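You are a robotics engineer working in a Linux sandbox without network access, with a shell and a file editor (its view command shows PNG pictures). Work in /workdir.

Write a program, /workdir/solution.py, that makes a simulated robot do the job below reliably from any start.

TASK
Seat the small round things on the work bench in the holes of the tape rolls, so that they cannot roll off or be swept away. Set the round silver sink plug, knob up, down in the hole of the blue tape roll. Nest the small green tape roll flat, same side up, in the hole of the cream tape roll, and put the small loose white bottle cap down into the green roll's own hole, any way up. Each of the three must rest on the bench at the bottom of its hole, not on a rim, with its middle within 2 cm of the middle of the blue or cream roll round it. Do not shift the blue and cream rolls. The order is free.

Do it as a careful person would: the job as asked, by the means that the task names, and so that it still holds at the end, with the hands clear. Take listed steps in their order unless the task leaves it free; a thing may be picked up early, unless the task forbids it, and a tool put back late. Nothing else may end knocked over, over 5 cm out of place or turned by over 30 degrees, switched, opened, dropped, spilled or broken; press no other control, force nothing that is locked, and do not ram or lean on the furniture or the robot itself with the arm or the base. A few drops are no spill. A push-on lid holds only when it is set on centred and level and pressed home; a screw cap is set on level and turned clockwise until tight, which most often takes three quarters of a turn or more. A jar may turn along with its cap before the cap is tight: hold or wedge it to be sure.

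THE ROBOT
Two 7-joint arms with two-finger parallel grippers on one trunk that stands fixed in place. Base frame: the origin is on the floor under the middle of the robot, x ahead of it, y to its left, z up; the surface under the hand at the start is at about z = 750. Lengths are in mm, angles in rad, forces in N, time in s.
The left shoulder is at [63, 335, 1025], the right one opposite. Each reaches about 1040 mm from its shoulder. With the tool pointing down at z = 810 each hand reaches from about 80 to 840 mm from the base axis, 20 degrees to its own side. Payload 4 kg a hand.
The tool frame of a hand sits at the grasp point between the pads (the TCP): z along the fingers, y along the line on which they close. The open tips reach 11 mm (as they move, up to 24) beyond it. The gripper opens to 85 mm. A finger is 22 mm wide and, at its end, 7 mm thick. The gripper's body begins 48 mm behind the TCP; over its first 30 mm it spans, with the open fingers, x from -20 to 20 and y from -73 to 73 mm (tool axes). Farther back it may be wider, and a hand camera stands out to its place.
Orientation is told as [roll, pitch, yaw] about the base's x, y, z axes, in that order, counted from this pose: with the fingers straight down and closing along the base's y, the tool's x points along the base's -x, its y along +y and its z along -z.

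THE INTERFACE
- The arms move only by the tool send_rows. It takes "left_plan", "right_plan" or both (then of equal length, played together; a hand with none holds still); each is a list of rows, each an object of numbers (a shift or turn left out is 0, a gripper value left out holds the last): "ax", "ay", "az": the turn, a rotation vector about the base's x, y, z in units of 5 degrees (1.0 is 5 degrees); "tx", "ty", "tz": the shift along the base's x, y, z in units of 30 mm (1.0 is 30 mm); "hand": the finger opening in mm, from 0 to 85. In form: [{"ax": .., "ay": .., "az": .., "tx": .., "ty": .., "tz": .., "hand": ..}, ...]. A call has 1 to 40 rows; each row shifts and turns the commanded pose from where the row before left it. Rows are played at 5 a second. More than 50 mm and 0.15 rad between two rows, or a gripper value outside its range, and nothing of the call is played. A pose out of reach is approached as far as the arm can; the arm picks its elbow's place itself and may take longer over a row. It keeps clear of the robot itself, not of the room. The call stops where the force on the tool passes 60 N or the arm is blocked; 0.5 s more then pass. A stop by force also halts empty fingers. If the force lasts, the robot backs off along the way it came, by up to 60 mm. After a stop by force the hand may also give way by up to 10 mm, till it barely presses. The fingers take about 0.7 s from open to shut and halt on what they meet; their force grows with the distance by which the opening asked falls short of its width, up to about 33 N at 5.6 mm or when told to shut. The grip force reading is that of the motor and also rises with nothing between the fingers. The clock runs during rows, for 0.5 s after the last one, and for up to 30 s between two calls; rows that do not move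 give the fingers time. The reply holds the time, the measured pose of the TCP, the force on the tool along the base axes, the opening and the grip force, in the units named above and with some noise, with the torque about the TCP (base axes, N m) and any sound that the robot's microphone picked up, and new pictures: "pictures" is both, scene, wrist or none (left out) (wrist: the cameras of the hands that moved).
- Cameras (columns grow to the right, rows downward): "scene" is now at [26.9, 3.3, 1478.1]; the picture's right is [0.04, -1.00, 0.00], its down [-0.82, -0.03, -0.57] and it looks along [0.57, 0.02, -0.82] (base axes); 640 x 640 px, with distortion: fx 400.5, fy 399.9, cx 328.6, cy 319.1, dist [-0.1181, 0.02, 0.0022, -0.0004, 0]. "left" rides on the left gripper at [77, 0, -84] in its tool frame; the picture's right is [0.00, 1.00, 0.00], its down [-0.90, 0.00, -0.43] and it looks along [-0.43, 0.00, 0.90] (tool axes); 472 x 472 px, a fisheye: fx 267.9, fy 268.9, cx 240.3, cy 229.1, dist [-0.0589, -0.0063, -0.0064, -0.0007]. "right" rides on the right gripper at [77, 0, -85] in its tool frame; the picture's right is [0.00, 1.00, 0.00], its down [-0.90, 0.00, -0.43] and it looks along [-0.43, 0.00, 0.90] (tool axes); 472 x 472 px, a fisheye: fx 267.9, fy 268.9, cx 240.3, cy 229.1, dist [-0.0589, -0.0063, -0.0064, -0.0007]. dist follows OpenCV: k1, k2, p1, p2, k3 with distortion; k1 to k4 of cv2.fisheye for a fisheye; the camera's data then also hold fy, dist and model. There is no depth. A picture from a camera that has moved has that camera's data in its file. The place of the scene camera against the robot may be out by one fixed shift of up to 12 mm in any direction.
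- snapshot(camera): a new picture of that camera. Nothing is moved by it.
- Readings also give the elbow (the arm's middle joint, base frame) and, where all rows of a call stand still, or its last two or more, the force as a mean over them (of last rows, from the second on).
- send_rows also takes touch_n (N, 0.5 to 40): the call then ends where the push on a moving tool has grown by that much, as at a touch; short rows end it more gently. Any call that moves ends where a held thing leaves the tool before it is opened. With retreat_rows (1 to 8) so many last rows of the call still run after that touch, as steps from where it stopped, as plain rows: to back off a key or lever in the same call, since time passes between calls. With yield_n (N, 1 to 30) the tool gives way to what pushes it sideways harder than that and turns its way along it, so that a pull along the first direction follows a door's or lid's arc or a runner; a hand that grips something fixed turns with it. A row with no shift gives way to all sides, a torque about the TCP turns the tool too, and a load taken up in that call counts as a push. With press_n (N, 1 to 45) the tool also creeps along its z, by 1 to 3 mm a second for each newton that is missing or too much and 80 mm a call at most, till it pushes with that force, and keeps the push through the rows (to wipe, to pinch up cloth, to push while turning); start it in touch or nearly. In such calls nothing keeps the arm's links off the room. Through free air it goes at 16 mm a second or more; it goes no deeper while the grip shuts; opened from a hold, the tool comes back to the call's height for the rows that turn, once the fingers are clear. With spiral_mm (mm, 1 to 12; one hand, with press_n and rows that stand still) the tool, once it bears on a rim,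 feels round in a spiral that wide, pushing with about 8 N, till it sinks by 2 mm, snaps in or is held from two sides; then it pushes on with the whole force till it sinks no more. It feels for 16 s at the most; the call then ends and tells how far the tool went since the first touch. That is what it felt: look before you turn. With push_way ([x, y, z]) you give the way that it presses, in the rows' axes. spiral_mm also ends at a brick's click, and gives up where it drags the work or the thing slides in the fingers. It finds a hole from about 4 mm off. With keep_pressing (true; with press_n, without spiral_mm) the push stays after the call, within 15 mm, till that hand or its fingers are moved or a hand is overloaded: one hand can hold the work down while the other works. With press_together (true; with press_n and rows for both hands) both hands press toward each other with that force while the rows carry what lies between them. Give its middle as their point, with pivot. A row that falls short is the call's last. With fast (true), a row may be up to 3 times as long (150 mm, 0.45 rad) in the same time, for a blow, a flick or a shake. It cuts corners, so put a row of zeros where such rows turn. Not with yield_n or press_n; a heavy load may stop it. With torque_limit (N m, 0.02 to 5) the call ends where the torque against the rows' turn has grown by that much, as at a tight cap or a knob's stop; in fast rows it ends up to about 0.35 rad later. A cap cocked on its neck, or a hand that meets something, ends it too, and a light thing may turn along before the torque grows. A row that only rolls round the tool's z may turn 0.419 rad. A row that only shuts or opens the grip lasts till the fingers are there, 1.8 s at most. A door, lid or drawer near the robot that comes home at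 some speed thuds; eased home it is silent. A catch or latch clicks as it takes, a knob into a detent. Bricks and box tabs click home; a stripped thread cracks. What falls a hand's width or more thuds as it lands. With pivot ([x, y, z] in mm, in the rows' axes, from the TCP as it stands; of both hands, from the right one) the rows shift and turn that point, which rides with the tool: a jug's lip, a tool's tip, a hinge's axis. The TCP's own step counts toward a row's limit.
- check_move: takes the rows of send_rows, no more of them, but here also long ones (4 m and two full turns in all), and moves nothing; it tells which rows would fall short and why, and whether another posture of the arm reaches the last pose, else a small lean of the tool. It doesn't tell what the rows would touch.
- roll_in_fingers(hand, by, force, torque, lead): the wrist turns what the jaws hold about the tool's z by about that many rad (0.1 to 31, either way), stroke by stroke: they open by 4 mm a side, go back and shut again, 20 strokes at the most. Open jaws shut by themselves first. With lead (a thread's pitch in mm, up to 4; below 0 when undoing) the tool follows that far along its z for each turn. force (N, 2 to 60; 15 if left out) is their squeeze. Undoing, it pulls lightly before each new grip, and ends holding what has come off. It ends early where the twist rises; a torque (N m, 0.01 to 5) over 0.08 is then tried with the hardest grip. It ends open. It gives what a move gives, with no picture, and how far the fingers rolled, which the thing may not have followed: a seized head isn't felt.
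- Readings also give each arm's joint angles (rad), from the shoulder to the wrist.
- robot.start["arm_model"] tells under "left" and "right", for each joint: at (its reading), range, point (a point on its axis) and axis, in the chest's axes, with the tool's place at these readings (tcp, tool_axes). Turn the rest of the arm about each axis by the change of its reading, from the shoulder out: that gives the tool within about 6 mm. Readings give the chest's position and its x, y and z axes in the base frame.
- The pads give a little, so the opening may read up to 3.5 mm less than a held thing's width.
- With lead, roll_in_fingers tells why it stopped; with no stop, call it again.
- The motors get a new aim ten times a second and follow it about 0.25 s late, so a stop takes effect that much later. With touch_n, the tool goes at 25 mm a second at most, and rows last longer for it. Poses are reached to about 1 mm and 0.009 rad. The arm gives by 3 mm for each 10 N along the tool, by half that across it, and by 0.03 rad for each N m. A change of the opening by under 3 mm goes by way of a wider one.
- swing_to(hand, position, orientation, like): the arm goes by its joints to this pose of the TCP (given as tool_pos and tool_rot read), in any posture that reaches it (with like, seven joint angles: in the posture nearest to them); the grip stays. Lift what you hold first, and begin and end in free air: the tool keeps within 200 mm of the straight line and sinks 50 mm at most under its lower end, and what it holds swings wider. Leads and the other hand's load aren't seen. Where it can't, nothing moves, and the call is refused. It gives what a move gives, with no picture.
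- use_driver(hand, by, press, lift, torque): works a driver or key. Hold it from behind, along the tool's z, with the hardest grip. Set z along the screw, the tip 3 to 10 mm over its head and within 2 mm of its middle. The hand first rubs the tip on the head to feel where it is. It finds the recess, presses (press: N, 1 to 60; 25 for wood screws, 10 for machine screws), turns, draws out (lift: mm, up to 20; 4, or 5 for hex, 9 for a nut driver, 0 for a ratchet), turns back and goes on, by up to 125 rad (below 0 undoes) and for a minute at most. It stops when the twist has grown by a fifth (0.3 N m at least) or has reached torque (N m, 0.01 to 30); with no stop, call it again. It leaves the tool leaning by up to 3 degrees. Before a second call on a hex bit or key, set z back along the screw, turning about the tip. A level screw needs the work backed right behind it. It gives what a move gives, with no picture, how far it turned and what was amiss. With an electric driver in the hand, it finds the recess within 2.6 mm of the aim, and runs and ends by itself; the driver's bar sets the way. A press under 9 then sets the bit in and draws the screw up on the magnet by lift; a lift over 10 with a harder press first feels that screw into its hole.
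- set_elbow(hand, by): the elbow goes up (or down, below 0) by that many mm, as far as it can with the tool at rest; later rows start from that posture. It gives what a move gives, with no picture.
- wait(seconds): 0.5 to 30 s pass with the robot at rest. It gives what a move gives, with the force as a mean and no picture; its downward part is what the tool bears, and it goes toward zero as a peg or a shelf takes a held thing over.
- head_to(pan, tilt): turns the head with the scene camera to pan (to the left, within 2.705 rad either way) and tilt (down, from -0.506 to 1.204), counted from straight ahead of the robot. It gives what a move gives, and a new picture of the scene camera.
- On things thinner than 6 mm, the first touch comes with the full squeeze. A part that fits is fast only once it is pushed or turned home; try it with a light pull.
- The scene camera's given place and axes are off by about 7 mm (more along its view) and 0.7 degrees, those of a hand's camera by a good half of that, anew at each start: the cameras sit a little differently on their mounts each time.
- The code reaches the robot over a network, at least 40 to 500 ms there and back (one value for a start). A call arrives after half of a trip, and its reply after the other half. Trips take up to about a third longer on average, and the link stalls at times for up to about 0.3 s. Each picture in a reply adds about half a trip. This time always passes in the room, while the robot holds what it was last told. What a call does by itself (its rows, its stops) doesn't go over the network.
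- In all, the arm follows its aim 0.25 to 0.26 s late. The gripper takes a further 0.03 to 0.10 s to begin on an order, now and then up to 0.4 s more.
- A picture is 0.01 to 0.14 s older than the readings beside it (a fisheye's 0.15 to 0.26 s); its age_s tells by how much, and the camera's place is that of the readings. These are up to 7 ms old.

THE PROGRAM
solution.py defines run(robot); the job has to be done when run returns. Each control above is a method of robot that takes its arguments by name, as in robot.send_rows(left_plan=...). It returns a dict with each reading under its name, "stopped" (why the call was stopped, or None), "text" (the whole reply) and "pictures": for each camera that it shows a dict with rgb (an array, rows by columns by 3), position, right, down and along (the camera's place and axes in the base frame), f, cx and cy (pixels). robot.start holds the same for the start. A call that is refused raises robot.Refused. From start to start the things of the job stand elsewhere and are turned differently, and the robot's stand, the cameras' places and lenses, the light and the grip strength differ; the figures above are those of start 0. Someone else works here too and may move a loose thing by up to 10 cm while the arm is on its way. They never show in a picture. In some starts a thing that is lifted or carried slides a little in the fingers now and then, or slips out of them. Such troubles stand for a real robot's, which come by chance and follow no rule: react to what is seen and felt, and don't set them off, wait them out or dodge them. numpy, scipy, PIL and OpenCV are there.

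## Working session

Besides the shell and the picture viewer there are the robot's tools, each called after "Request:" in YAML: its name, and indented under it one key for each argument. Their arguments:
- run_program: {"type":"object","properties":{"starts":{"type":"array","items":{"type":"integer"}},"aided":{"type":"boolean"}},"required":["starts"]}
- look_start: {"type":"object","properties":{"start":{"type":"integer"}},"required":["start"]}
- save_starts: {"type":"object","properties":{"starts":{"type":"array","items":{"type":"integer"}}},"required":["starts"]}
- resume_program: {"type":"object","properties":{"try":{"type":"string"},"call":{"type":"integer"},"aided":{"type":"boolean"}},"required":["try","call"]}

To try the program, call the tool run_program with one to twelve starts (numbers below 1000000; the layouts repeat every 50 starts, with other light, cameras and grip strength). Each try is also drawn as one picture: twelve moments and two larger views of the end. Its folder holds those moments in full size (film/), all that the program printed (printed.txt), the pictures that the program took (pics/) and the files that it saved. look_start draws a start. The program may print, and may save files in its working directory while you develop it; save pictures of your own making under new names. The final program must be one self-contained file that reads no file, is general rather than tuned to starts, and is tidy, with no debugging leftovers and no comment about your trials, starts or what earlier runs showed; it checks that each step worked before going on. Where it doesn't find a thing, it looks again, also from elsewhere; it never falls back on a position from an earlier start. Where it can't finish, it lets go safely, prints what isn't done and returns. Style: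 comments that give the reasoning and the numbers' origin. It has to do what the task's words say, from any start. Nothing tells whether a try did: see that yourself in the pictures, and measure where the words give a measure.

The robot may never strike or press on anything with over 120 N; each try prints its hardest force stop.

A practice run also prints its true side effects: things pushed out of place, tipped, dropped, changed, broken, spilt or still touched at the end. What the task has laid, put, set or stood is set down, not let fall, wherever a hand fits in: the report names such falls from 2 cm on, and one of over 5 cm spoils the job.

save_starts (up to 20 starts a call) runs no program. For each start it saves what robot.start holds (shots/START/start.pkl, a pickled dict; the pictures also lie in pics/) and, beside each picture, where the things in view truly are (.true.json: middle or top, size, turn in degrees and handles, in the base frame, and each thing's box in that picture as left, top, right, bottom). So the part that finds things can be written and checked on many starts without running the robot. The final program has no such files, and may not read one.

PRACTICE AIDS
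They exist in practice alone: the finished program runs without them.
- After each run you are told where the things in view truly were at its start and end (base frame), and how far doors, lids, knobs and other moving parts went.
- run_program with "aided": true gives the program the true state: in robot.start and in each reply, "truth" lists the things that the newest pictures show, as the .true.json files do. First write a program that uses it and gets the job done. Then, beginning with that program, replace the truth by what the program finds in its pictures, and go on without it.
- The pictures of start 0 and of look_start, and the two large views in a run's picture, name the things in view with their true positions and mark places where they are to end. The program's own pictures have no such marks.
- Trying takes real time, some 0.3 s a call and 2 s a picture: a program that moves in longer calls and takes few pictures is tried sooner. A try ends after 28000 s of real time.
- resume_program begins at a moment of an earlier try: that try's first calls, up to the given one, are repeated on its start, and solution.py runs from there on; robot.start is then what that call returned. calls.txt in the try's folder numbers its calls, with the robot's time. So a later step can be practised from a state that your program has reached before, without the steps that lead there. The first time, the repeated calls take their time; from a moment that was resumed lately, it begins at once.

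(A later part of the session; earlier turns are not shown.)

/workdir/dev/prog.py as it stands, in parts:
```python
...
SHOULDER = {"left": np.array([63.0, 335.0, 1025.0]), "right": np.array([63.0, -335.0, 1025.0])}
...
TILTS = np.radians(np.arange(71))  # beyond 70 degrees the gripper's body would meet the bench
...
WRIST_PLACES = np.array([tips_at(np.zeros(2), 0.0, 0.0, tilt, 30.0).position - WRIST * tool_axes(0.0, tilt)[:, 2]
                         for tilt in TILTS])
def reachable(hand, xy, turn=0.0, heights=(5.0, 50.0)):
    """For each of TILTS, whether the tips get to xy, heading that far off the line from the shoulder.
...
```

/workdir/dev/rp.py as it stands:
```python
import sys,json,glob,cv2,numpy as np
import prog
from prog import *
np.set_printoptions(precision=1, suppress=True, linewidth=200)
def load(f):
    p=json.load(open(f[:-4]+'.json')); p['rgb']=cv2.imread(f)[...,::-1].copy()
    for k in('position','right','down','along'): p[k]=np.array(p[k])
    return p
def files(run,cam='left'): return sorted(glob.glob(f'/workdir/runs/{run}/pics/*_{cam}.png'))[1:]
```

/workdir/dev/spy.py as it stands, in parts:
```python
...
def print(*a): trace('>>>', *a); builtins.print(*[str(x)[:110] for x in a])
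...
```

View /workdir/dev/a.png

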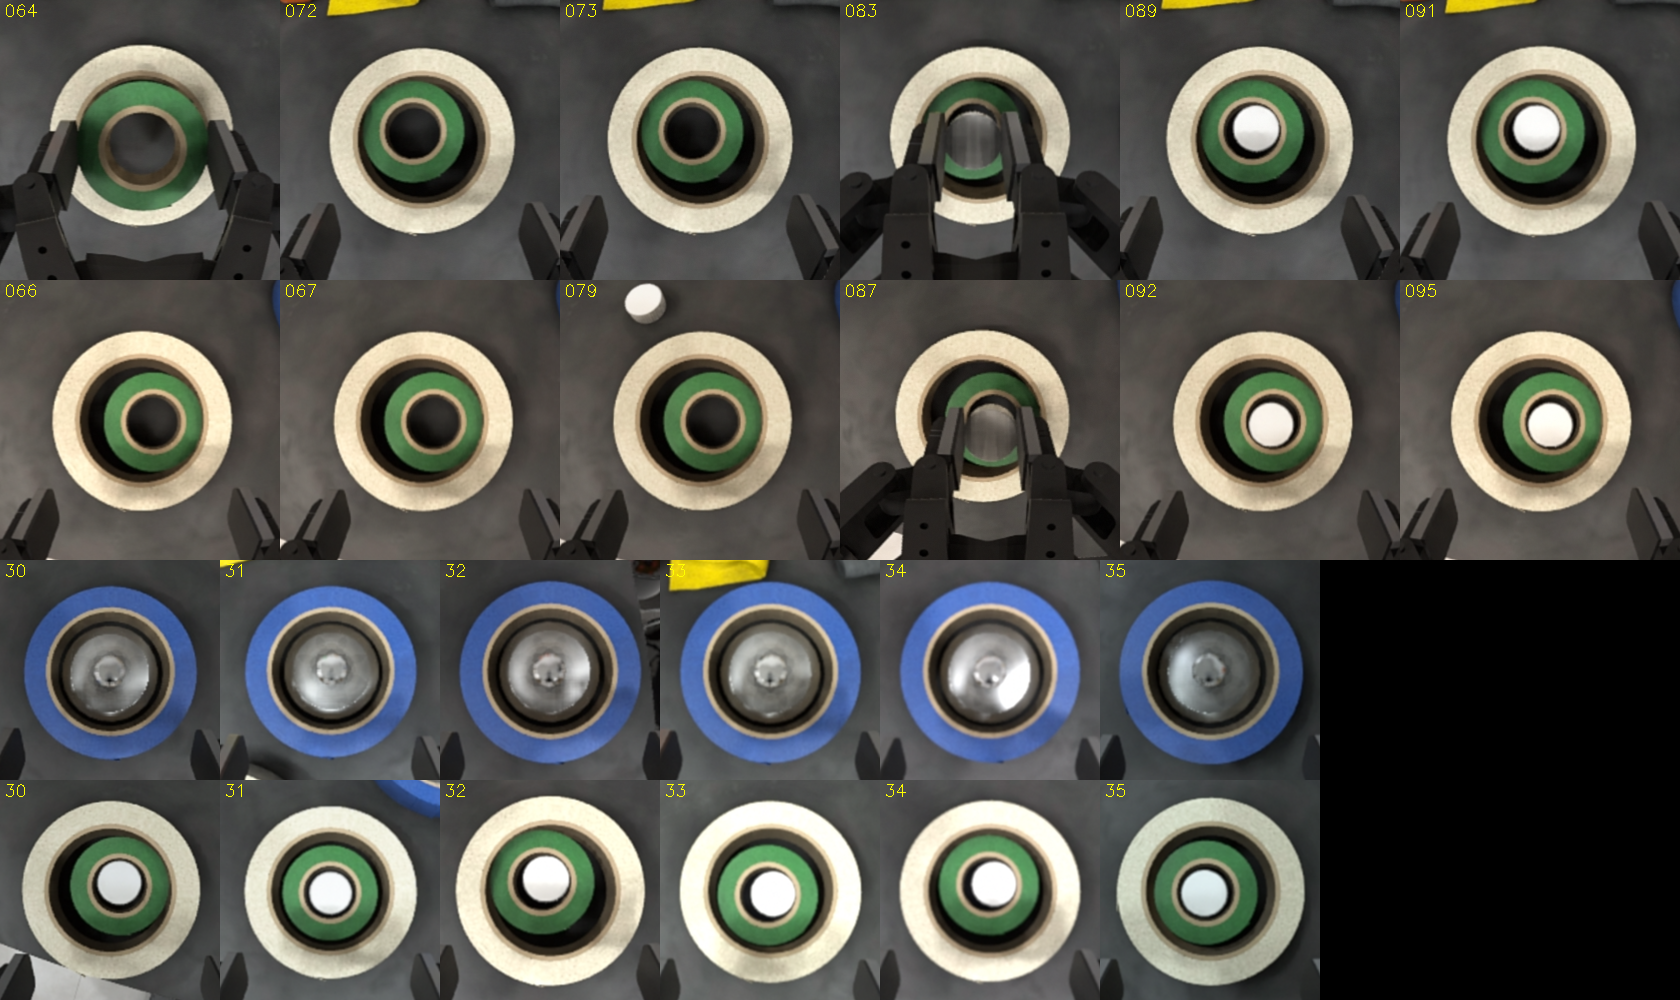

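Request:
run_program:
  starts: [36,37,38,39,40,41,42]

```text
start 36: the program ran to its end; ended at 173 s after 65 calls; force stops 0; side effects: none; picture: runs/024_start36/film.png
truly, at the start (base frame, mm): plug middle [723.0, 760.0, 763.0], turned -41.0 degrees; work bench top [779.0, 724.0, 750.0], turned -90.0 degrees; insulating tape middle [423.0, 542.0, 759.0], turned 92.0 degrees; yellow oil bottle cap middle [620.0, 490.0, 759.0], turned -90.0 degrees; masking tape middle [437.0, 268.0, 762.0], turned -90.0 degrees; masking tape middle [557.0, 394.0, 762.0], turned -90.0 degrees
truly, at the end (base frame, mm): plug middle [437.0, 268.0, 763.0], turned -83.0 degrees; work bench top [779.0, 724.0, 750.0], turned -90.0 degrees; insulating tape middle [557.0, 397.0, 759.0], turned 68.0 degrees; yellow oil bottle cap middle [559.0, 397.0, 759.0], turned -98.0 degrees
truly, parts that move: grey helmet visor turns from 0 (shut) to 75 (open) degrees: -0 at the start, -0 to -0 on the way, -0 at the end; white helmet visor turns from 0 (shut) to 75 (open) degrees: -0 at the start, -0 to -0 on the way, -0 at the end; black and yellow helmet visor turns from 0 (shut) to 75 (open) degrees: -0 at the start, -0 to -0 on the way, -0 at the end
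Done: the plug, the green roll and the cap are seen seated.

start 37: the program ran to its end; ended at 190 s after 77 calls; force stops 0; side effects: none; picture: runs/024_start37/film.png
truly, at the start (base frame, mm): plug middle [776.0, 327.0, 763.0], turned -134.0 degrees; work bench top [1027.0, 67.0, 750.0], turned -135.0 degrees; insulating tape middle [679.0, 237.0, 759.0], turned 96.0 degrees; yellow oil bottle cap middle [750.0, 14.0, 759.0], turned -135.0 degrees; masking tape middle [523.0, -82.0, 762.0], turned -135.0 degrees; masking tape middle [675.0, -171.0, 762.0], turned -135.0 degrees; grey buffing cloth middle [717.0, -368.0, 759.0]; yellow polishing cloth middle [836.0, -223.0, 754.0]; yellow glue pack middle [805.0, -441.0, 881.0], turned -133.0 degrees; orange applicator sponge middle [863.0, -144.0, 762.0]
truly, at the end (base frame, mm): plug middle [676.0, -173.0, 763.0], turned 173.0 degrees; work bench top [1027.0, 67.0, 750.0], turned -135.0 degrees; insulating tape middle [523.0, -79.0, 759.0], turned 63.0 degrees; yellow oil bottle cap middle [524.0, -79.0, 759.0], turned -152.0 degrees; matt black helmet middle [349.0, -670.0, 764.0], turned -45.0 degrees; white glaze bottle cap middle [816.0, -523.0, 883.0], turned -135.0 degrees; yellow glue pack middle [805.0, -441.0, 881.0], turned -133.0 degrees; yellow oil bottle middle [789.0, -496.0, 821.0], turned -135.0 degrees; grey buffing cloth middle [717.0, -368.0, 759.0]; matt black helmet visor middle [278.0, -740.0, 734.0], turned to -0.0 degrees (shut 0.0, open 75.0); brown compound tub lid middle [839.0, -467.0, 860.0], turned -135.0 degrees
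truly, parts that move: matt black helmet visor turns from 0 (shut) to 75 (open) degrees: -0 at the start, -0 to -0 on the way, -0 at the end; black and yellow helmet visor turns from 0 (shut) to 75 (open) degrees: -0 at the start, -0 to -0 on the way, -0 at the end; white helmet visor turns from 0 (shut) to 75 (open) degrees: -0 at the start, -0 to -0 on the way, -0 at the end; grey helmet visor turns from 0 (shut) to 75 (open) degrees: -0 at the start, -0 to -0 on the way, -0 at the end
plug: stopped in row 17 (left hand): the held thing left the tool; the commanded pose is now the measured one; looking again
green roll: stopped in row 8 (left hand): the held thing left the tool; the commanded pose is now the measured one; looking again
Done: the plug, the green roll and the cap are seen seated.

start 38: the program ran to its end; ended at 414 s after 189 calls; force stops 0; side effects: none; picture: runs/024_start38/film.png
truly, at the start (base frame, mm): plug middle [716.0, 728.0, 763.0], turned -157.0 degrees; work bench top [729.0, 724.0, 750.0], turned -90.0 degrees; insulating tape middle [456.0, 748.0, 759.0], turned -146.0 degrees; yellow oil bottle cap middle [570.0, 490.0, 759.0], turned -90.0 degrees; masking tape middle [342.0, 499.0, 762.0], turned -90.0 degrees; masking tape middle [660.0, 387.0, 762.0], turned -90.0 degrees; paper cup middle [764.0, 523.0, 778.0], turned -90.0 degrees; orange applicator sponge middle [762.0, 458.0, 762.0]; grey helmet visor middle [738.0, 893.0, 860.0], turned to -0.0 degrees (shut 0.0, open 75.0)
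truly, at the end (base frame, mm): plug middle [659.0, 386.0, 763.0], turned -175.0 degrees; work bench top [729.0, 724.0, 750.0], turned -90.0 degrees; insulating tape middle [341.0, 498.0, 759.0], turned -164.0 degrees; yellow oil bottle cap middle [510.0, 501.0, 759.0], turned -83.0 degrees; masking tape middle [342.0, 499.0, 762.0], turned -90.0 degrees
truly, parts that move: grey helmet visor turns from 0 (shut) to 75 (open) degrees: -0 at the start, -0 to -0 on the way, -0 at the end; white helmet visor turns from 0 (shut) to 75 (open) degrees: -0 at the start, -0 to -0 on the way, -0 at the end
plug: stopped in row 16 (left hand): the held thing left the tool; the commanded pose is now the measured one; looking again
Not done: the cap into the green roll, because it was not seen to be seated.

start 39: the program ran to its end; ended at 136 s after 59 calls; force stops 0; side effects: none; picture: runs/024_start39/film.png
truly, at the start (base frame, mm): plug middle [953.0, 176.0, 763.0], turned -171.0 degrees; work bench top [1027.0, -3.0, 750.0], turned -135.0 degrees; insulating tape middle [740.0, 110.0, 759.0], turned 129.0 degrees; yellow oil bottle cap middle [750.0, -56.0, 759.0], turned -135.0 degrees; masking tape middle [604.0, 43.0, 762.0], turned -135.0 degrees; masking tape middle [759.0, -171.0, 762.0], turned -135.0 degrees; grey buffing cloth middle [717.0, -439.0, 759.0]; yellow polishing cloth middle [836.0, -294.0, 754.0]; orange applicator sponge middle [863.0, -215.0, 762.0]; yellow glue pack middle [805.0, -511.0, 881.0], turned -133.0 degrees
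truly, at the end (base frame, mm): plug middle [760.0, -171.0, 763.0], turned 163.0 degrees; work bench top [1027.0, -3.0, 750.0], turned -135.0 degrees; insulating tape middle [602.0, 41.0, 759.0], turned 119.0 degrees; yellow oil bottle cap middle [602.0, 45.0, 759.0], turned -136.0 degrees; matt black helmet middle [349.0, -740.0, 764.0], turned -45.0 degrees; yellow glue pack middle [805.0, -511.0, 881.0], turned -133.0 degrees; white glaze bottle cap middle [816.0, -594.0, 883.0], turned -135.0 degrees; grey buffing cloth middle [717.0, -439.0, 759.0]; yellow oil bottle middle [789.0, -566.0, 821.0], turned -135.0 degrees; brown compound tub lid middle [839.0, -538.0, 860.0], turned -135.0 degrees
truly, parts that move: white helmet visor turns from 0 (shut) to 75 (open) degrees: -0 at the start, -0 to -0 on the way, -0 at the end; grey helmet visor turns from 0 (shut) to 75 (open) degrees: -0 at the start, -0 to -0 on the way, -0 at the end
Done: the plug, the green roll and the cap are seen seated.

start 40: the program ran to its end; ended at 154 s after 59 calls; force stops 0; side effects: none; picture: runs/024_start40/film.png
truly, at the start (base frame, mm): plug middle [911.0, 238.0, 763.0], turned 11.0 degrees; work bench top [1063.0, 32.0, 750.0], turned -135.0 degrees; insulating tape middle [789.0, 113.0, 759.0], turned 43.0 degrees; yellow oil bottle cap middle [785.0, -21.0, 759.0], turned -135.0 degrees; masking tape middle [576.0, -41.0, 762.0], turned -135.0 degrees; masking tape middle [552.0, -264.0, 762.0], turned -135.0 degrees
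truly, at the end (base frame, mm): plug middle [552.0, -264.0, 763.0], turned -26.0 degrees; work bench top [1063.0, 32.0, 750.0], turned -135.0 degrees; insulating tape middle [578.0, -39.0, 759.0], turned 23.0 degrees; yellow oil bottle cap middle [579.0, -39.0, 759.0], turned -144.0 degrees; matt black helmet middle [384.0, -705.0, 764.0], turned -45.0 degrees; masking tape middle [552.0, -264.0, 762.0], turned -135.0 degrees; yellow glue pack middle [840.0, -476.0, 881.0], turned -133.0 degrees; white glaze bottle cap middle [851.0, -558.0, 883.0], turned -135.0 degrees
truly, parts that move: black and yellow helmet visor turns from 0 (shut) to 75 (open) degrees: -0 at the start, -0 to -0 on the way, -0 at the end; grey helmet visor turns from 0 (shut) to 75 (open) degrees: -0 at the start, -0 to -0 on the way, -0 at the end; white helmet visor turns from 0 (shut) to 75 (open) degrees: -0 at the start, -0 to -0 on the way, -0 at the end
plug: it is no longer where it was seen; looking again
Done: the plug, the green roll and the cap are seen seated.

start 41: the program ran to its end; ended at 172 s after 66 calls; force stops 0; side effects: none; picture: runs/024_start41/film.png
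truly, at the start (base frame, mm): plug middle [832.0, 5.0, 763.0], turned 120.0 degrees; work bench top [1063.0, -39.0, 750.0], turned -135.0 degrees; insulating tape middle [931.0, -61.0, 759.0], turned 46.0 degrees; yellow oil bottle cap middle [785.0, -92.0, 759.0], turned -135.0 degrees; masking tape middle [511.0, -36.0, 762.0], turned -135.0 degrees; masking tape middle [451.0, -180.0, 762.0], turned -135.0 degrees
truly, at the end (base frame, mm): plug middle [510.0, -36.0, 763.0], turned 103.0 degrees; work bench top [1063.0, -39.0, 750.0], turned -135.0 degrees; insulating tape middle [450.0, -184.0, 759.0], turned 25.0 degrees; yellow oil bottle cap middle [451.0, -181.0, 759.0], turned -150.0 degrees; matt black helmet middle [384.0, -776.0, 764.0], turned -45.0 degrees; yellow glue pack middle [840.0, -547.0, 881.0], turned -133.0 degrees; grey buffing cloth middle [752.0, -474.0, 759.0]
truly, parts that move: grey helmet visor turns from 0 (shut) to 75 (open) degrees: -0 at the start, -0 to -0 on the way, -0 at the end; white helmet visor turns from 0 (shut) to 75 (open) degrees: -0 at the start, -0 to -0 on the way, -0 at the end; black and yellow helmet visor turns from 0 (shut) to 75 (open) degrees: -0 at the start, -0 to -0 on the way, -0 at the end
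Done: the plug, the green roll and the cap are seen seated.

start 42: the program ran to its end; ended at 132 s after 53 calls; force stops 0; side effects: none; picture: runs/024_start42/film.png
truly, at the start (base frame, mm): plug middle [804.0, 21.0, 763.0], turned -8.0 degrees; work bench top [957.0, -3.0, 750.0], turned -135.0 degrees; insulating tape middle [803.0, 190.0, 759.0], turned 73.0 degrees; yellow oil bottle cap middle [679.0, -56.0, 759.0], turned -135.0 degrees; masking tape middle [550.0, -305.0, 762.0], turned -135.0 degrees; masking tape middle [520.0, -100.0, 762.0], turned -135.0 degrees; grey buffing cloth middle [646.0, -439.0, 759.0]; yellow polishing cloth middle [765.0, -294.0, 754.0]; orange applicator sponge middle [792.0, -215.0, 762.0]; yellow glue pack middle [734.0, -511.0, 881.0], turned -133.0 degrees; paper cup middle [839.0, -170.0, 778.0], turned -135.0 degrees; brown compound tub lid middle [768.0, -538.0, 860.0], turned -135.0 degrees
truly, at the end (base frame, mm): plug middle [549.0, -306.0, 763.0], turned -39.0 degrees; work bench top [957.0, -3.0, 750.0], turned -135.0 degrees; insulating tape middle [520.0, -99.0, 759.0], turned 40.0 degrees; yellow oil bottle cap middle [520.0, -99.0, 759.0], turned -145.0 degrees; yellow glue pack middle [734.0, -511.0, 881.0], turned -133.0 degrees; white glaze bottle cap middle [745.0, -594.0, 883.0], turned -135.0 degrees; yellow oil bottle middle [718.0, -566.0, 821.0], turned -135.0 degrees; grey buffing cloth middle [646.0, -439.0, 759.0]; brown compound tub lid middle [768.0, -538.0, 860.0], turned -135.0 degrees; masking tape middle [550.0, -305.0, 762.0], turned -135.0 degrees; matt black helmet middle [278.0, -740.0, 764.0], turned -45.0 degrees; white glaze bottle middle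 [746.0, -593.0, 821.0], turned -135.0 degrees; paper towel middle [807.0, -549.0, 865.0]; brown compound tub middle [769.0, -537.0, 808.0], turned -135.0 degrees; yellow wax tub lid middle [823.0, -593.0, 844.0], turned -135.0 degrees
truly, parts that move: grey helmet visor turns from 0 (shut) to 75 (open) degrees: -0 at the start, -0 to -0 on the way, -0 at the end; white helmet visor turns from 0 (shut) to 75 (open) degrees: -0 at the start, -0 to -0 on the way, -0 at the end
Done: the plug, the green roll and the cap are seen seated.
```

Request:
run_program:
  starts: [43,44,45,46,47,48,49]

```text
start 43: the program ran to its end; ended at 223 s after 79 calls; force stops 0; side effects: none; picture: runs/025_start43/film.png
truly, at the start (base frame, mm): plug middle [748.0, 133.0, 763.0], turned -24.0 degrees; work bench top [992.0, 32.0, 750.0], turned -135.0 degrees; insulating tape middle [865.0, 236.0, 759.0], turned -143.0 degrees; yellow oil bottle cap middle [714.0, -21.0, 759.0], turned -135.0 degrees; grey buffing cloth middle [682.0, -404.0, 759.0]; masking tape middle [683.0, -123.0, 762.0], turned -135.0 degrees; yellow glue pack middle [770.0, -476.0, 881.0], turned -133.0 degrees; yellow polishing cloth middle [801.0, -259.0, 754.0]; orange applicator sponge middle [827.0, -179.0, 762.0]; masking tape middle [355.0, -88.0, 762.0], turned -135.0 degrees; brown compound tub lid middle [803.0, -502.0, 860.0], turned -135.0 degrees; yellow oil bottle middle [754.0, -531.0, 821.0], turned -135.0 degrees; cork sanding block middle [819.0, -437.0, 772.0], turned -132.0 degrees; white glaze bottle cap middle [780.0, -558.0, 883.0], turned -135.0 degrees; brown compound tub middle [804.0, -501.0, 808.0], turned -135.0 degrees; paper towel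 middle [843.0, -513.0, 865.0]
truly, at the end (base frame, mm): plug middle [682.0, -123.0, 763.0], turned -38.0 degrees; work bench top [992.0, 32.0, 750.0], turned -135.0 degrees; insulating tape middle [351.0, -89.0, 759.0], turned 173.0 degrees; yellow oil bottle cap middle [348.0, -88.0, 759.0], turned -161.0 degrees; matt black helmet middle [313.0, -705.0, 764.0], turned -45.0 degrees; yellow glue pack middle [770.0, -476.0, 881.0], turned -133.0 degrees; white glaze bottle cap middle [780.0, -558.0, 883.0], turned -135.0 degrees; yellow oil bottle middle [754.0, -531.0, 821.0], turned -135.0 degrees; grey buffing cloth middle [682.0, -404.0, 759.0]; brown compound tub lid middle [803.0, -502.0, 860.0], turned -135.0 degrees; white glaze bottle middle [781.0, -557.0, 821.0], turned -135.0 degrees; paper towel middle [843.0, -513.0, 865.0]
truly, parts that move: white helmet visor turns from 0 (shut) to 75 (open) degrees: -0 at the start, -0 to -0 on the way, -0 at the end; grey helmet visor turns from 0 (shut) to 75 (open) degrees: -0 at the start, -0 to -0 on the way, -0 at the end; black and yellow helmet visor turns from 0 (shut) to 75 (open) degrees: -0 at the start, -0 to -0 on the way, -0 at the end
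green roll: stopped in row 9 (left hand): the held thing left the tool; the commanded pose is now the measured one; looking again
green roll: stopped in row 7 (left hand): the held thing left the tool; the commanded pose is now the measured one; looking again
Done: the plug, the green roll and the cap are seen seated.

start 44: the program ran to its end; ended at 194 s after 78 calls; force stops 0; side effects: none; picture: runs/025_start44/film.png
truly, at the start (base frame, mm): plug middle [774.0, -175.0, 763.0], turned 33.0 degrees; work bench top [992.0, -39.0, 750.0], turned -135.0 degrees; insulating tape middle [704.0, 119.0, 759.0], turned 98.0 degrees; yellow oil bottle cap middle [714.0, -92.0, 759.0], turned -135.0 degrees; grey buffing cloth middle [682.0, -474.0, 759.0]; yellow glue pack middle [770.0, -547.0, 881.0], turned -133.0 degrees; brown compound tub lid middle [803.0, -573.0, 860.0], turned -135.0 degrees; yellow oil bottle middle [754.0, -602.0, 821.0], turned -135.0 degrees; masking tape middle [446.0, -183.0, 762.0], turned -135.0 degrees; yellow polishing cloth middle [801.0, -329.0, 754.0]; masking tape middle [598.0, -140.0, 762.0], turned -135.0 degrees; cork sanding block middle [819.0, -508.0, 772.0], turned -132.0 degrees; brown compound tub middle [804.0, -572.0, 808.0], turned -135.0 degrees; paper towel middle [843.0, -584.0, 865.0]; white glaze bottle middle [781.0, -628.0, 821.0], turned -135.0 degrees; orange applicator sponge middle [827.0, -250.0, 762.0]
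truly, at the end (base frame, mm): plug middle [447.0, -184.0, 763.0], turned 28.0 degrees; work bench top [992.0, -39.0, 750.0], turned -135.0 degrees; insulating tape middle [595.0, -142.0, 759.0], turned 72.0 degrees; yellow oil bottle cap middle [595.0, -142.0, 759.0], turned -141.0 degrees; yellow glue pack middle [770.0, -547.0, 881.0], turned -133.0 degrees; grey buffing cloth middle [682.0, -474.0, 759.0]; white glaze bottle cap middle [780.0, -629.0, 883.0], turned -135.0 degrees; yellow oil bottle middle [754.0, -602.0, 821.0], turned -135.0 degrees; matt black helmet middle [313.0, -776.0, 764.0], turned -45.0 degrees; brown compound tub lid middle [803.0, -573.0, 860.0], turned -135.0 degrees; white glaze bottle middle [781.0, -628.0, 821.0], turned -135.0 degrees
truly, parts that move: black and yellow helmet visor turns from 0 (shut) to 75 (open) degrees: -0 at the start, -0 to -0 on the way, -0 at the end; white helmet visor turns from 0 (shut) to 75 (open) degrees: -0 at the start, -0 to -0 on the way, -0 at the end; grey helmet visor turns from 0 (shut) to 75 (open) degrees: -0 at the start, -0 to -0 on the way, -0 at the end
plug: stopped in row 7 (left hand): the held thing left the tool; the commanded pose is now the measured one; looking again
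green roll: stopped in row 9 (left hand): the held thing left the tool; the commanded pose is now the measured one; looking again
Done: the plug, the green roll and the cap are seen seated.

start 45: the program ran to its end; ended at 144 s after 53 calls; force stops 0; side effects: none; picture: runs/025_start45/film.png
truly, at the start (base frame, mm): plug middle [933.0, 89.0, 763.0], turned -41.0 degrees; work bench top [992.0, -39.0, 750.0], turned -135.0 degrees; insulating tape middle [774.0, 127.0, 759.0], turned -47.0 degrees; yellow oil bottle cap middle [714.0, -92.0, 759.0], turned -135.0 degrees; masking tape middle [566.0, -102.0, 762.0], turned -135.0 degrees; masking tape middle [502.0, -366.0, 762.0], turned -135.0 degrees; grey buffing cloth middle [682.0, -474.0, 759.0]; yellow polishing cloth middle [801.0, -329.0, 754.0]; orange applicator sponge middle [827.0, -250.0, 762.0]; yellow glue pack middle [770.0, -547.0, 881.0], turned -133.0 degrees; paper cup middle [875.0, -206.0, 778.0], turned -135.0 degrees
truly, at the end (base frame, mm): plug middle [502.0, -366.0, 763.0], turned -83.0 degrees; work bench top [992.0, -39.0, 750.0], turned -135.0 degrees; insulating tape middle [564.0, -104.0, 759.0], turned -73.0 degrees; yellow oil bottle cap middle [564.0, -103.0, 759.0], turned -144.0 degrees; masking tape middle [502.0, -366.0, 762.0], turned -135.0 degrees; yellow glue pack middle [770.0, -547.0, 881.0], turned -133.0 degrees; grey buffing cloth middle [682.0, -474.0, 759.0]; white glaze bottle cap middle [780.0, -629.0, 883.0], turned -135.0 degrees; matt black helmet middle [313.0, -776.0, 764.0], turned -45.0 degrees; yellow oil bottle middle [754.0, -602.0, 821.0], turned -135.0 degrees; brown compound tub lid middle [803.0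, -573.0, 860.0], turned -135.0 degrees; white glaze bottle middle [781.0, -628.0, 821.0], turned -135.0 degrees
truly, parts that move: black and yellow helmet visor turns from 0 (shut) to 75 (open) degrees: -0 at the start, -0 to -0 on the way, -0 at the end; grey helmet visor turns from 0 (shut) to 75 (open) degrees: -0 at the start, -0 to -0 on the way, -0 at the end; white helmet visor turns from 0 (shut) to 75 (open) degrees: -0 at the start, -0 to -0 on the way, -0 at the end
Done: the plug, the green roll and the cap are seen seated.

start 46: the program ran to its end; ended at 164 s after 60 calls; force stops 0; side effects: none; picture: runs/025_start46/film.png
truly, at the start (base frame, mm): plug middle [957.0, 137.0, 763.0], turned 109.0 degrees; work bench top [1027.0, -74.0, 750.0], turned -135.0 degrees; insulating tape middle [750.0, 20.0, 759.0], turned -146.0 degrees; yellow oil bottle cap middle [750.0, -127.0, 759.0], turned -135.0 degrees; masking tape middle [399.0, -215.0, 762.0], turned -135.0 degrees; masking tape middle [559.0, -57.0, 762.0], turned -135.0 degrees; grey buffing cloth middle [717.0, -510.0, 759.0]; orange applicator sponge middle [863.0, -286.0, 762.0]; yellow polishing cloth middle [836.0, -365.0, 754.0]
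truly, at the end (base frame, mm): plug middle [398.0, -215.0, 763.0], turned 62.0 degrees; work bench top [1027.0, -74.0, 750.0], turned -135.0 degrees; insulating tape middle [555.0, -59.0, 759.0], turned -160.0 degrees; yellow oil bottle cap middle [556.0, -59.0, 759.0], turned -138.0 degrees; yellow glue pack middle [805.0, -582.0, 881.0], turned -133.0 degrees; grey buffing cloth middle [717.0, -510.0, 759.0]; matt black helmet middle [349.0, -811.0, 764.0], turned -45.0 degrees; white glaze bottle cap middle [816.0, -664.0, 883.0], turned -135.0 degrees; masking tape middle [399.0, -215.0, 762.0], turned -135.0 degrees; yellow oil bottle middle [789.0, -637.0, 821.0], turned -135.0 degrees
truly, parts that move: grey helmet visor turns from 0 (shut) to 75 (open) degrees: -0 at the start, -0 to -0 on the way, -0 at the end; grey helmet right vent slider slides from 0 (shut) to 9 (open) mm: -0 at the start, -0 to -0 on the way, -0 at the end; white helmet visor turns from 0 (shut) to 75 (open) degrees: -0 at the start, -0 to -0 on the way, -0 at the end; black and yellow helmet visor turns from 0 (shut) to 75 (open) degrees: -0 at the start, -0 to -0 on the way, -0 at the end
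plug: it is no longer where it was seen; looking again
Done: the plug, the green roll and the cap are seen seated.

start 47: the program ran to its end; ended at 179 s after 70 calls; force stops 0; side effects: none; picture: runs/025_start47/film.png
truly, at the start (base frame, mm): plug middle [820.0, 217.0, 763.0], turned -78.0 degrees; work bench top [992.0, -39.0, 750.0], turned -135.0 degrees; insulating tape middle [657.0, 67.0, 759.0], turned -5.0 degrees; yellow oil bottle cap middle [714.0, -92.0, 759.0], turned -135.0 degrees; masking tape middle [521.0, -361.0, 762.0], turned -135.0 degrees; masking tape middle [425.0, -63.0, 762.0], turned -135.0 degrees; grey buffing cloth middle [682.0, -474.0, 759.0]; yellow glue pack middle [770.0, -547.0, 881.0], turned -133.0 degrees; yellow polishing cloth middle [801.0, -329.0, 754.0]
truly, at the end (base frame, mm): plug middle [520.0, -360.0, 763.0], turned -128.0 degrees; work bench top [992.0, -39.0, 750.0], turned -135.0 degrees; insulating tape middle [429.0, -62.0, 759.0], turned -31.0 degrees; yellow oil bottle cap middle [430.0, -59.0, 759.0], turned -148.0 degrees; masking tape middle [521.0, -361.0, 762.0], turned -135.0 degrees; yellow glue pack middle [770.0, -547.0, 881.0], turned -133.0 degrees; grey buffing cloth middle [682.0, -474.0, 759.0]; white glaze bottle cap middle [780.0, -629.0, 883.0], turned -135.0 degrees; matt black helmet middle [313.0, -776.0, 764.0], turned -45.0 degrees; yellow oil bottle middle [754.0, -602.0, 821.0], turned -135.0 degrees; brown compound tub lid middle [803.0, -573.0, 860.0], turned -135.0 degrees; white glaze bottle middle [781.0, -628.0, 821.0], turned -135.0 degrees
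truly, parts that move: black and yellow helmet visor turns from 0 (shut) to 75 (open) degrees: -0 at the start, -0 to -0 on the way, -0 at the end; grey helmet visor turns from 0 (shut) to 75 (open) degrees: -0 at the start, -0 to -0 on the way, -0 at the end; white helmet visor turns from 0 (shut) to 75 (open) degrees: -0 at the start, -0 to -0 on the way, -0 at the end
plug: stopped in row 12 (left hand): the held thing left the tool; the commanded pose is now the measured one; looking again
Done: the plug, the green roll and the cap are seen seated.

start 48: the program ran to its end; ended at 162 s after 69 calls; force stops 0; side effects: none; picture: runs/025_start48/film.png
truly, at the start (base frame, mm): plug middle [981.0, 16.0, 763.0], turned -109.0 degrees; work bench top [1027.0, -3.0, 750.0], turned -135.0 degrees; insulating tape middle [807.0, 314.0, 759.0], turned -37.0 degrees; yellow oil bottle cap middle [750.0, -56.0, 759.0], turned -135.0 degrees; masking tape middle [626.0, -153.0, 762.0], turned -135.0 degrees; orange applicator sponge middle [863.0, -215.0, 762.0]; yellow polishing cloth middle [836.0, -294.0, 754.0]; grey buffing cloth middle [717.0, -439.0, 759.0]; masking tape middle [829.0, 51.0, 762.0], turned -135.0 degrees; paper cup middle [910.0, -170.0, 778.0], turned -135.0 degrees
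truly, at the end (base frame, mm): plug middle [628.0, -155.0, 763.0], turned -131.0 degrees; work bench top [1027.0, -3.0, 750.0], turned -135.0 degrees; insulating tape middle [828.0, 50.0, 759.0], turned -53.0 degrees; yellow oil bottle cap middle [827.0, 53.0, 759.0], turned -128.0 degrees; matt black helmet middle [349.0, -740.0, 764.0], turned -45.0 degrees; yellow glue pack middle [805.0, -511.0, 881.0], turned -133.0 degrees; white glaze bottle cap middle [816.0, -594.0, 883.0], turned -135.0 degrees; grey buffing cloth middle [717.0, -439.0, 759.0]; yellow oil bottle middle [789.0, -566.0, 821.0], turned -135.0 degrees; brown compound tub lid middle [839.0, -538.0, 860.0], turned -135.0 degrees
truly, parts that move: white helmet visor turns from 0 (shut) to 75 (open) degrees: -0 at the start, -0 to -0 on the way, -0 at the end; grey helmet visor turns from 0 (shut) to 75 (open) degrees: -0 at the start, -0 to -0 on the way, -0 at the end
Done: the plug, the green roll and the cap are seen seated.

start 49: the program ran to its end; ended at 139 s after 57 calls; force stops 0; side effects: none; picture: runs/025_start49/film.png
truly, at the start (base frame, mm): plug middle [802.0, 205.0, 763.0], turned -17.0 degrees; work bench top [957.0, -3.0, 750.0], turned -135.0 degrees; insulating tape middle [669.0, 33.0, 759.0], turned -44.0 degrees; yellow oil bottle cap middle [679.0, -56.0, 759.0], turned -135.0 degrees; masking tape middle [396.0, -100.0, 762.0], turned -135.0 degrees; masking tape middle [518.0, 55.0, 762.0], turned -135.0 degrees; orange applicator sponge middle [792.0, -215.0, 762.0]; yellow polishing cloth middle [765.0, -294.0, 754.0]; grey buffing cloth middle [646.0, -439.0, 759.0]; yellow glue pack middle [734.0, -511.0, 881.0],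 turned -133.0 degrees; paper cup middle [839.0, -170.0, 778.0], turned -135.0 degrees
truly, at the end (base frame, mm): plug middle [518.0, 55.0, 763.0], turned -39.0 degrees; work bench top [957.0, -3.0, 750.0], turned -135.0 degrees; insulating tape middle [397.0, -101.0, 759.0], turned -68.0 degrees; yellow oil bottle cap middle [394.0, -103.0, 759.0], turned -153.0 degrees; yellow glue pack middle [734.0, -511.0, 881.0], turned -133.0 degrees; white glaze bottle cap middle [745.0, -594.0, 883.0], turned -135.0 degrees; yellow oil bottle middle [718.0, -566.0, 821.0], turned -135.0 degrees; grey buffing cloth middle [646.0, -439.0, 759.0]; brown compound tub lid middle [768.0, -538.0, 860.0], turned -135.0 degrees; matt black helmet middle [278.0, -740.0, 764.0], turned -45.0 degrees; white glaze bottle middle [746.0, -593.0, 821.0], turned -135.0 degrees; paper towel middle [807.0, -549.0, 865.0]; brown compound tub middle [769.0, -537.0, 808.0], turned -135.0 degrees; yellow wax tub lid middle [823.0, -593.0, 844.0], turned -135.0 degrees
truly, parts that move: grey helmet visor turns from 0 (shut) to 75 (open) degrees: -0 at the start, -0 to -0 on the way, -0 at the end; white helmet visor turns from 0 (shut) to 75 (open) degrees: -0 at the start, -0 to -0 on the way, -0 at the end
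Done: the plug, the green roll and the cap are seen seated.
```

View /workdir/runs/024_start38/film.png

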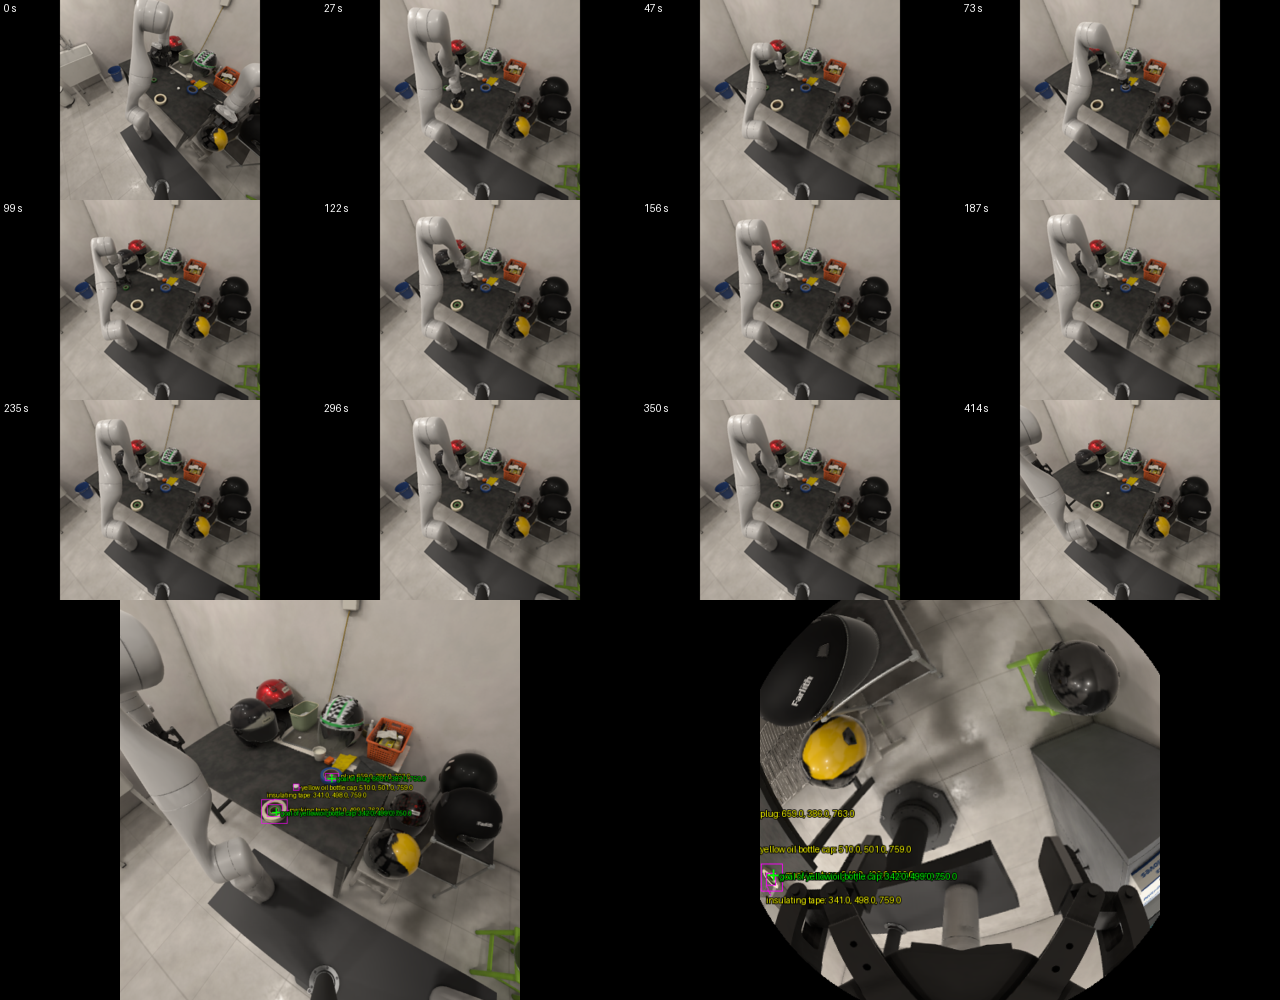

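```bash
cd /workdir/dev; python3 - <<'E'
from prog import *
for xy in ([342,499],[341,498],[340,497],[570,490],[510,501]):
    xy=np.array(xy,float)
    for h in SHOULDER:
        t=np.degrees(TILTS[reachable(h,xy)]); print(xy,h,round(np.linalg.norm(xy-SHOULDER[h][:2])),(t.min().round(),t.max().round()) if len(t) else None)
print(WRIST_PLACES[::10])
import pickle
s=pickle.load(open('/workdir/shots/0/start.pkl','rb'))
np.set_printoptions(precision=3,suppress=True,linewidth=200)
for k,v in s['arm_model']['left'].items(): print(k,np.array(v))
E
ls *.py; ls ../shots
```

```text
[342. 499.] left 324 None
[342. 499.] right 879 (np.float64(32.0), np.float64(70.0))
[341. 498.] left 322 None
[341. 498.] right 878 (np.float64(32.0), np.float64(70.0))
[340. 497.] left 321 None
[340. 497.] right 877 (np.float64(32.0), np.float64(70.0))
[570. 490.] left 530 (np.float64(0.0), np.float64(38.0))
[570. 490.] right 968 (np.float64(52.0), np.float64(70.0))
[510. 501.] left 477 (np.float64(0.0), np.float64(27.0))
[510. 501.] right 948 (np.float64(47.0), np.float64(70.0))
[[ 1.77635684e-15  0.00000000e+00  1.08307085e+03]
 [-5.47065441e+01  0.00000000e+00  1.07992089e+03]
 [-1.08709706e+02  0.00000000e+00  1.06674644e+03]
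 [-1.59956587e+02  0.00000000e+00  1.04394782e+03]
 [-2.06629703e+02 -1.90744102e-30  1.01221774e+03]
 [-2.47114036e+02  1.90744102e-30  9.72520305e+02]
 [-2.80000378e+02  0.00000000e+00  9.26061705e+02]
 [-3.04092616e+02  0.00000000e+00  8.74253559e+02]]
at [ 0.486  0.545  0.751  1.552 -0.389  1.2   -2.806]
range [[-3.054  3.054]
 [-2.199  2.199]
 [-3.054  3.054]
 [ 0.035  2.531]
 [-3.054  3.054]
 [-2.042  2.042]
 [-3.054  3.054]]
point [[  60.   330.  -128.4]
 [  62.5  334.8    0. ]
 [ 162.   289.5  179.9]
 [ 259.6  232.7  357.5]
 [ 444.1  290.8  279.7]
 [ 537.4  323.1  241.2]
 [ 537.4  323.    73.8]]
axis [[ 0.     0.    -1.   ]
 [ 0.467  0.884  0.   ]
 [ 0.459 -0.242  0.855]
 [-0.174  0.919  0.354]
 [ 0.88   0.307 -0.363]
 [-0.329  0.944  0.   ]
 [ 0.     0.    -1.   ]]
slides [False False False False False False False]
tcp [537.4 323.  -68.3]
tool_axes [[-1. -0.  0.]
 [-0.  1.  0.]
 [ 0.  0. -1.]]
a1.py
ba.py
ba2.py
base.py
cam.py
cfg.py
chk.py
data.py
e1.py
e2.py
inject.py
lint.py
mont.py
p0_head.py
p1_vision.py
p2_motion.py
p3_job.py
prog.py
rp.py
seq.py
show.py
spy.py
sum.py
t.py
t_askew.py
t_cal.py
t_cal2.py
t_cal3.py
t_cap.py
t_cap2.py
t_col.py
t_fit.py
t_fp.py
t_held.py
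t_plan.py
t_rec.py
t_scene.py
t_sup.py
tile.py
v1.py
v2.py
v3.py
v4.py
v5.py
v6.py
v7.py
0
1
10
11
12
13
14
15
16
17
18
19
2
3
4
5
6
7
8
9
```

Request:
save_starts:
  starts: [20,21,22,23,24,25,26,27,28,29,30,31,32,33,34]

```text
shots/20: start.pkl, pics/000_scene.true.json, pics/000_right.true.json, pics/000_left.true.json
shots/21: start.pkl, pics/000_scene.true.json, pics/000_right.true.json, pics/000_left.true.json
shots/22: start.pkl, pics/000_scene.true.json, pics/000_right.true.json, pics/000_left.true.json
shots/23: start.pkl, pics/000_scene.true.json, pics/000_right.true.json, pics/000_left.true.json
shots/24: start.pkl, pics/000_scene.true.json, pics/000_right.true.json, pics/000_left.true.json
shots/25: start.pkl, pics/000_scene.true.json, pics/000_right.true.json, pics/000_left.true.json
shots/26: start.pkl, pics/000_scene.true.json, pics/000_right.true.json, pics/000_left.true.json
shots/27: start.pkl, pics/000_scene.true.json, pics/000_right.true.json, pics/000_left.true.json
shots/28: start.pkl, pics/000_scene.true.json, pics/000_right.true.json, pics/000_left.true.json
shots/29: start.pkl, pics/000_scene.true.json, pics/000_right.true.json, pics/000_left.true.json
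shots/30: start.pkl, pics/000_scene.true.json, pics/000_right.true.json, pics/000_left.true.json
shots/31: start.pkl, pics/000_scene.true.json, pics/000_right.true.json, pics/000_left.true.json
shots/32: start.pkl, pics/000_scene.true.json, pics/000_right.true.json, pics/000_left.true.json
shots/33: start.pkl, pics/000_scene.true.json, pics/000_right.true.json, pics/000_left.true.json
shots/34: start.pkl, pics/000_scene.true.json, pics/000_right.true.json, pics/000_left.true.json
```

Request:
save_starts:
  starts: [35,36,37,38,39,40,41,42,43,44,45,46,47,48,49]

```text
shots/35: start.pkl, pics/000_scene.true.json, pics/000_right.true.json, pics/000_left.true.json
shots/36: start.pkl, pics/000_scene.true.json, pics/000_right.true.json, pics/000_left.true.json
shots/37: start.pkl, pics/000_scene.true.json, pics/000_right.true.json, pics/000_left.true.json
shots/38: start.pkl, pics/000_scene.true.json, pics/000_right.true.json, pics/000_left.true.json
shots/39: start.pkl, pics/000_scene.true.json, pics/000_right.true.json, pics/000_left.true.json
shots/40: start.pkl, pics/000_scene.true.json, pics/000_right.true.json, pics/000_left.true.json
shots/41: start.pkl, pics/000_scene.true.json, pics/000_right.true.json, pics/000_left.true.json
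shots/42: start.pkl, pics/000_scene.true.json, pics/000_right.true.json, pics/000_left.true.json
shots/43: start.pkl, pics/000_scene.true.json, pics/000_right.true.json, pics/000_left.true.json
shots/44: start.pkl, pics/000_scene.true.json, pics/000_right.true.json, pics/000_left.true.json
shots/45: start.pkl, pics/000_scene.true.json, pics/000_right.true.json, pics/000_left.true.json
shots/46: start.pkl, pics/000_scene.true.json, pics/000_right.true.json, pics/000_left.true.json
shots/47: start.pkl, pics/000_scene.true.json, pics/000_right.true.json, pics/000_left.true.json
shots/48: start.pkl, pics/000_scene.true.json, pics/000_right.true.json, pics/000_left.true.json
shots/49: start.pkl, pics/000_scene.true.json, pics/000_right.true.json, pics/000_left.true.json
```

```bash
cd /workdir/dev; cat t_plan.py; cat inject.py cfg.py; python3 chk.py '024_*' '025_*'
```

```text
import sys,glob,pickle; sys.path.insert(0,'/workdir/dev')
from prog import *
class R:
    Refused=KeyError
for d in sorted(sum((glob.glob('/workdir/runs/'+g) for g in sys.argv[1:]),[])):
    s=int(d.split('start')[1])%50
    L=pickle.load(open(d+'/log.pkl','rb')); r=R(); r.start=pickle.load(open(f'/workdir/shots/{s}/start.pkl','rb'))
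    j=Job(r); j.head_view=lambda aside=0: View(L[0]['pictures']['scene']); j.survey()
    out=[]
    for name,host in (("plug","blue"),("green","cream"),("cap","cream")):
        p=j.plan(name,host); xy=j.places[name][:2]
        out.append(f"{name} {p.hand[0]} {int(np.degrees(p.turn))} {round(np.degrees(p.tilt))} {p.direct} room {j.room(xy+60*unit(azimuth(p.hand,xy)),*SHAPES):.0f}")
    print(d[-11:],' | '.join(out))

# ---- fault injection (development only): each thing is let fall once beside the middle of its hole
import zlib
def setup(robot):
    rng = np.random.default_rng(zlib.crc32(robot.start['pictures']['scene']['rgb'].tobytes()) + SEED)
    todo = {n: list(rng.choice(DROPS[n], COUNT.get(n, 1))) for n in DROPS}
    seat = Job.seat
    def faulty(self, host, origin, refuge):
        name = self.held
        if not todo.get(name): return seat(self, host, origin, refuge)
        d = todo[name].pop(); w = refuge - self.places[host][:2]; way = unit(np.arctan2(w[1], w[0]) + rng.uniform(-.5, .5))
        TAG.append('INJECT'); trace('INJECT', name, d, way); builtins.print('inject', name, d)
        try:
            if d > 100:   # laid on its side
                sp = self.bare[0].xy[::3, ::3].reshape(-1, 2); dd = np.linalg.norm(sp - SHOULDER[self.arm.hand][:2], axis=1)
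                xy = sp[(abs(dd - 480) + 20 * np.maximum(0, 70 - self.room(sp, name))).argmin()]
                self.arm.move(self.holding_at(xy, CARRY_HIGH), step=25.0)
                h = azimuth(self.arm.hand, xy); t = self.arm.aim.tilt; spin = rng.choice([-1.4, -1.1, 1.1, 1.4])
                self.arm.move(Pose(standing(xy, 41.0) - tool_axes(h + spin, t) @ self.offset, h + spin, t), step=10.0)
                t -= np.radians(84)
                self.arm.move(Pose(standing(xy, 16.5) - tool_axes(h + spin, t) @ self.offset, h + spin, t), step=10.0)
                self.arm.grip(GRIPS[name].width + 8); self.arm.move(raised(self.arm.aim, 50.0))
                self.arm.move(self.arm.aim._replace(tilt=0.3), opening=10.0, picture=True)
            else:
                self.arm.move(self.holding_at(self.places[host][:2] + d * way, CARRY_HIGH), step=25.0)
                self.arm.grip(GRIPS[name].width + 8); self.arm.grip(GRIPS[name].width - 8)
                self.arm.move(self.holding_at(self.places[host][:2], CARRY_HIGH), step=25.0, picture=True)
        finally: TAG.pop()
        self.places[name] = standing(xy if d > 100 else self.places[host]); self.held = None
        raise Setback('injected slip')
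    Job.seat = faulty
SEED = 4; COUNT = {}
DROPS = {'cap': [130]}
024_start36 blue [437.1 268.2] shift 0.1 (083_left) plug 0.4 | cream [557.3 394.4] shift 0.4 (085_left) green 3.5 cap 3.8
024_start37 blue [ 674.7 -171.4] shift 0.2 (096_left) plug 1.7 | cream [523.5 -82.3] shift 0.1 (099_left) green 3.2 cap 3.3Traceback (most recent call last):
  File "/workdir/dev/chk.py", line 35, in <module>
    k,pl,p,m=last[roll]; s=f"{roll} {pl[:2]} shift {np.linalg.norm(pl-first[roll][1]):.1f} ({k[:-4]})"
             ~~~~^^^^^^
KeyError: 'cream'
```

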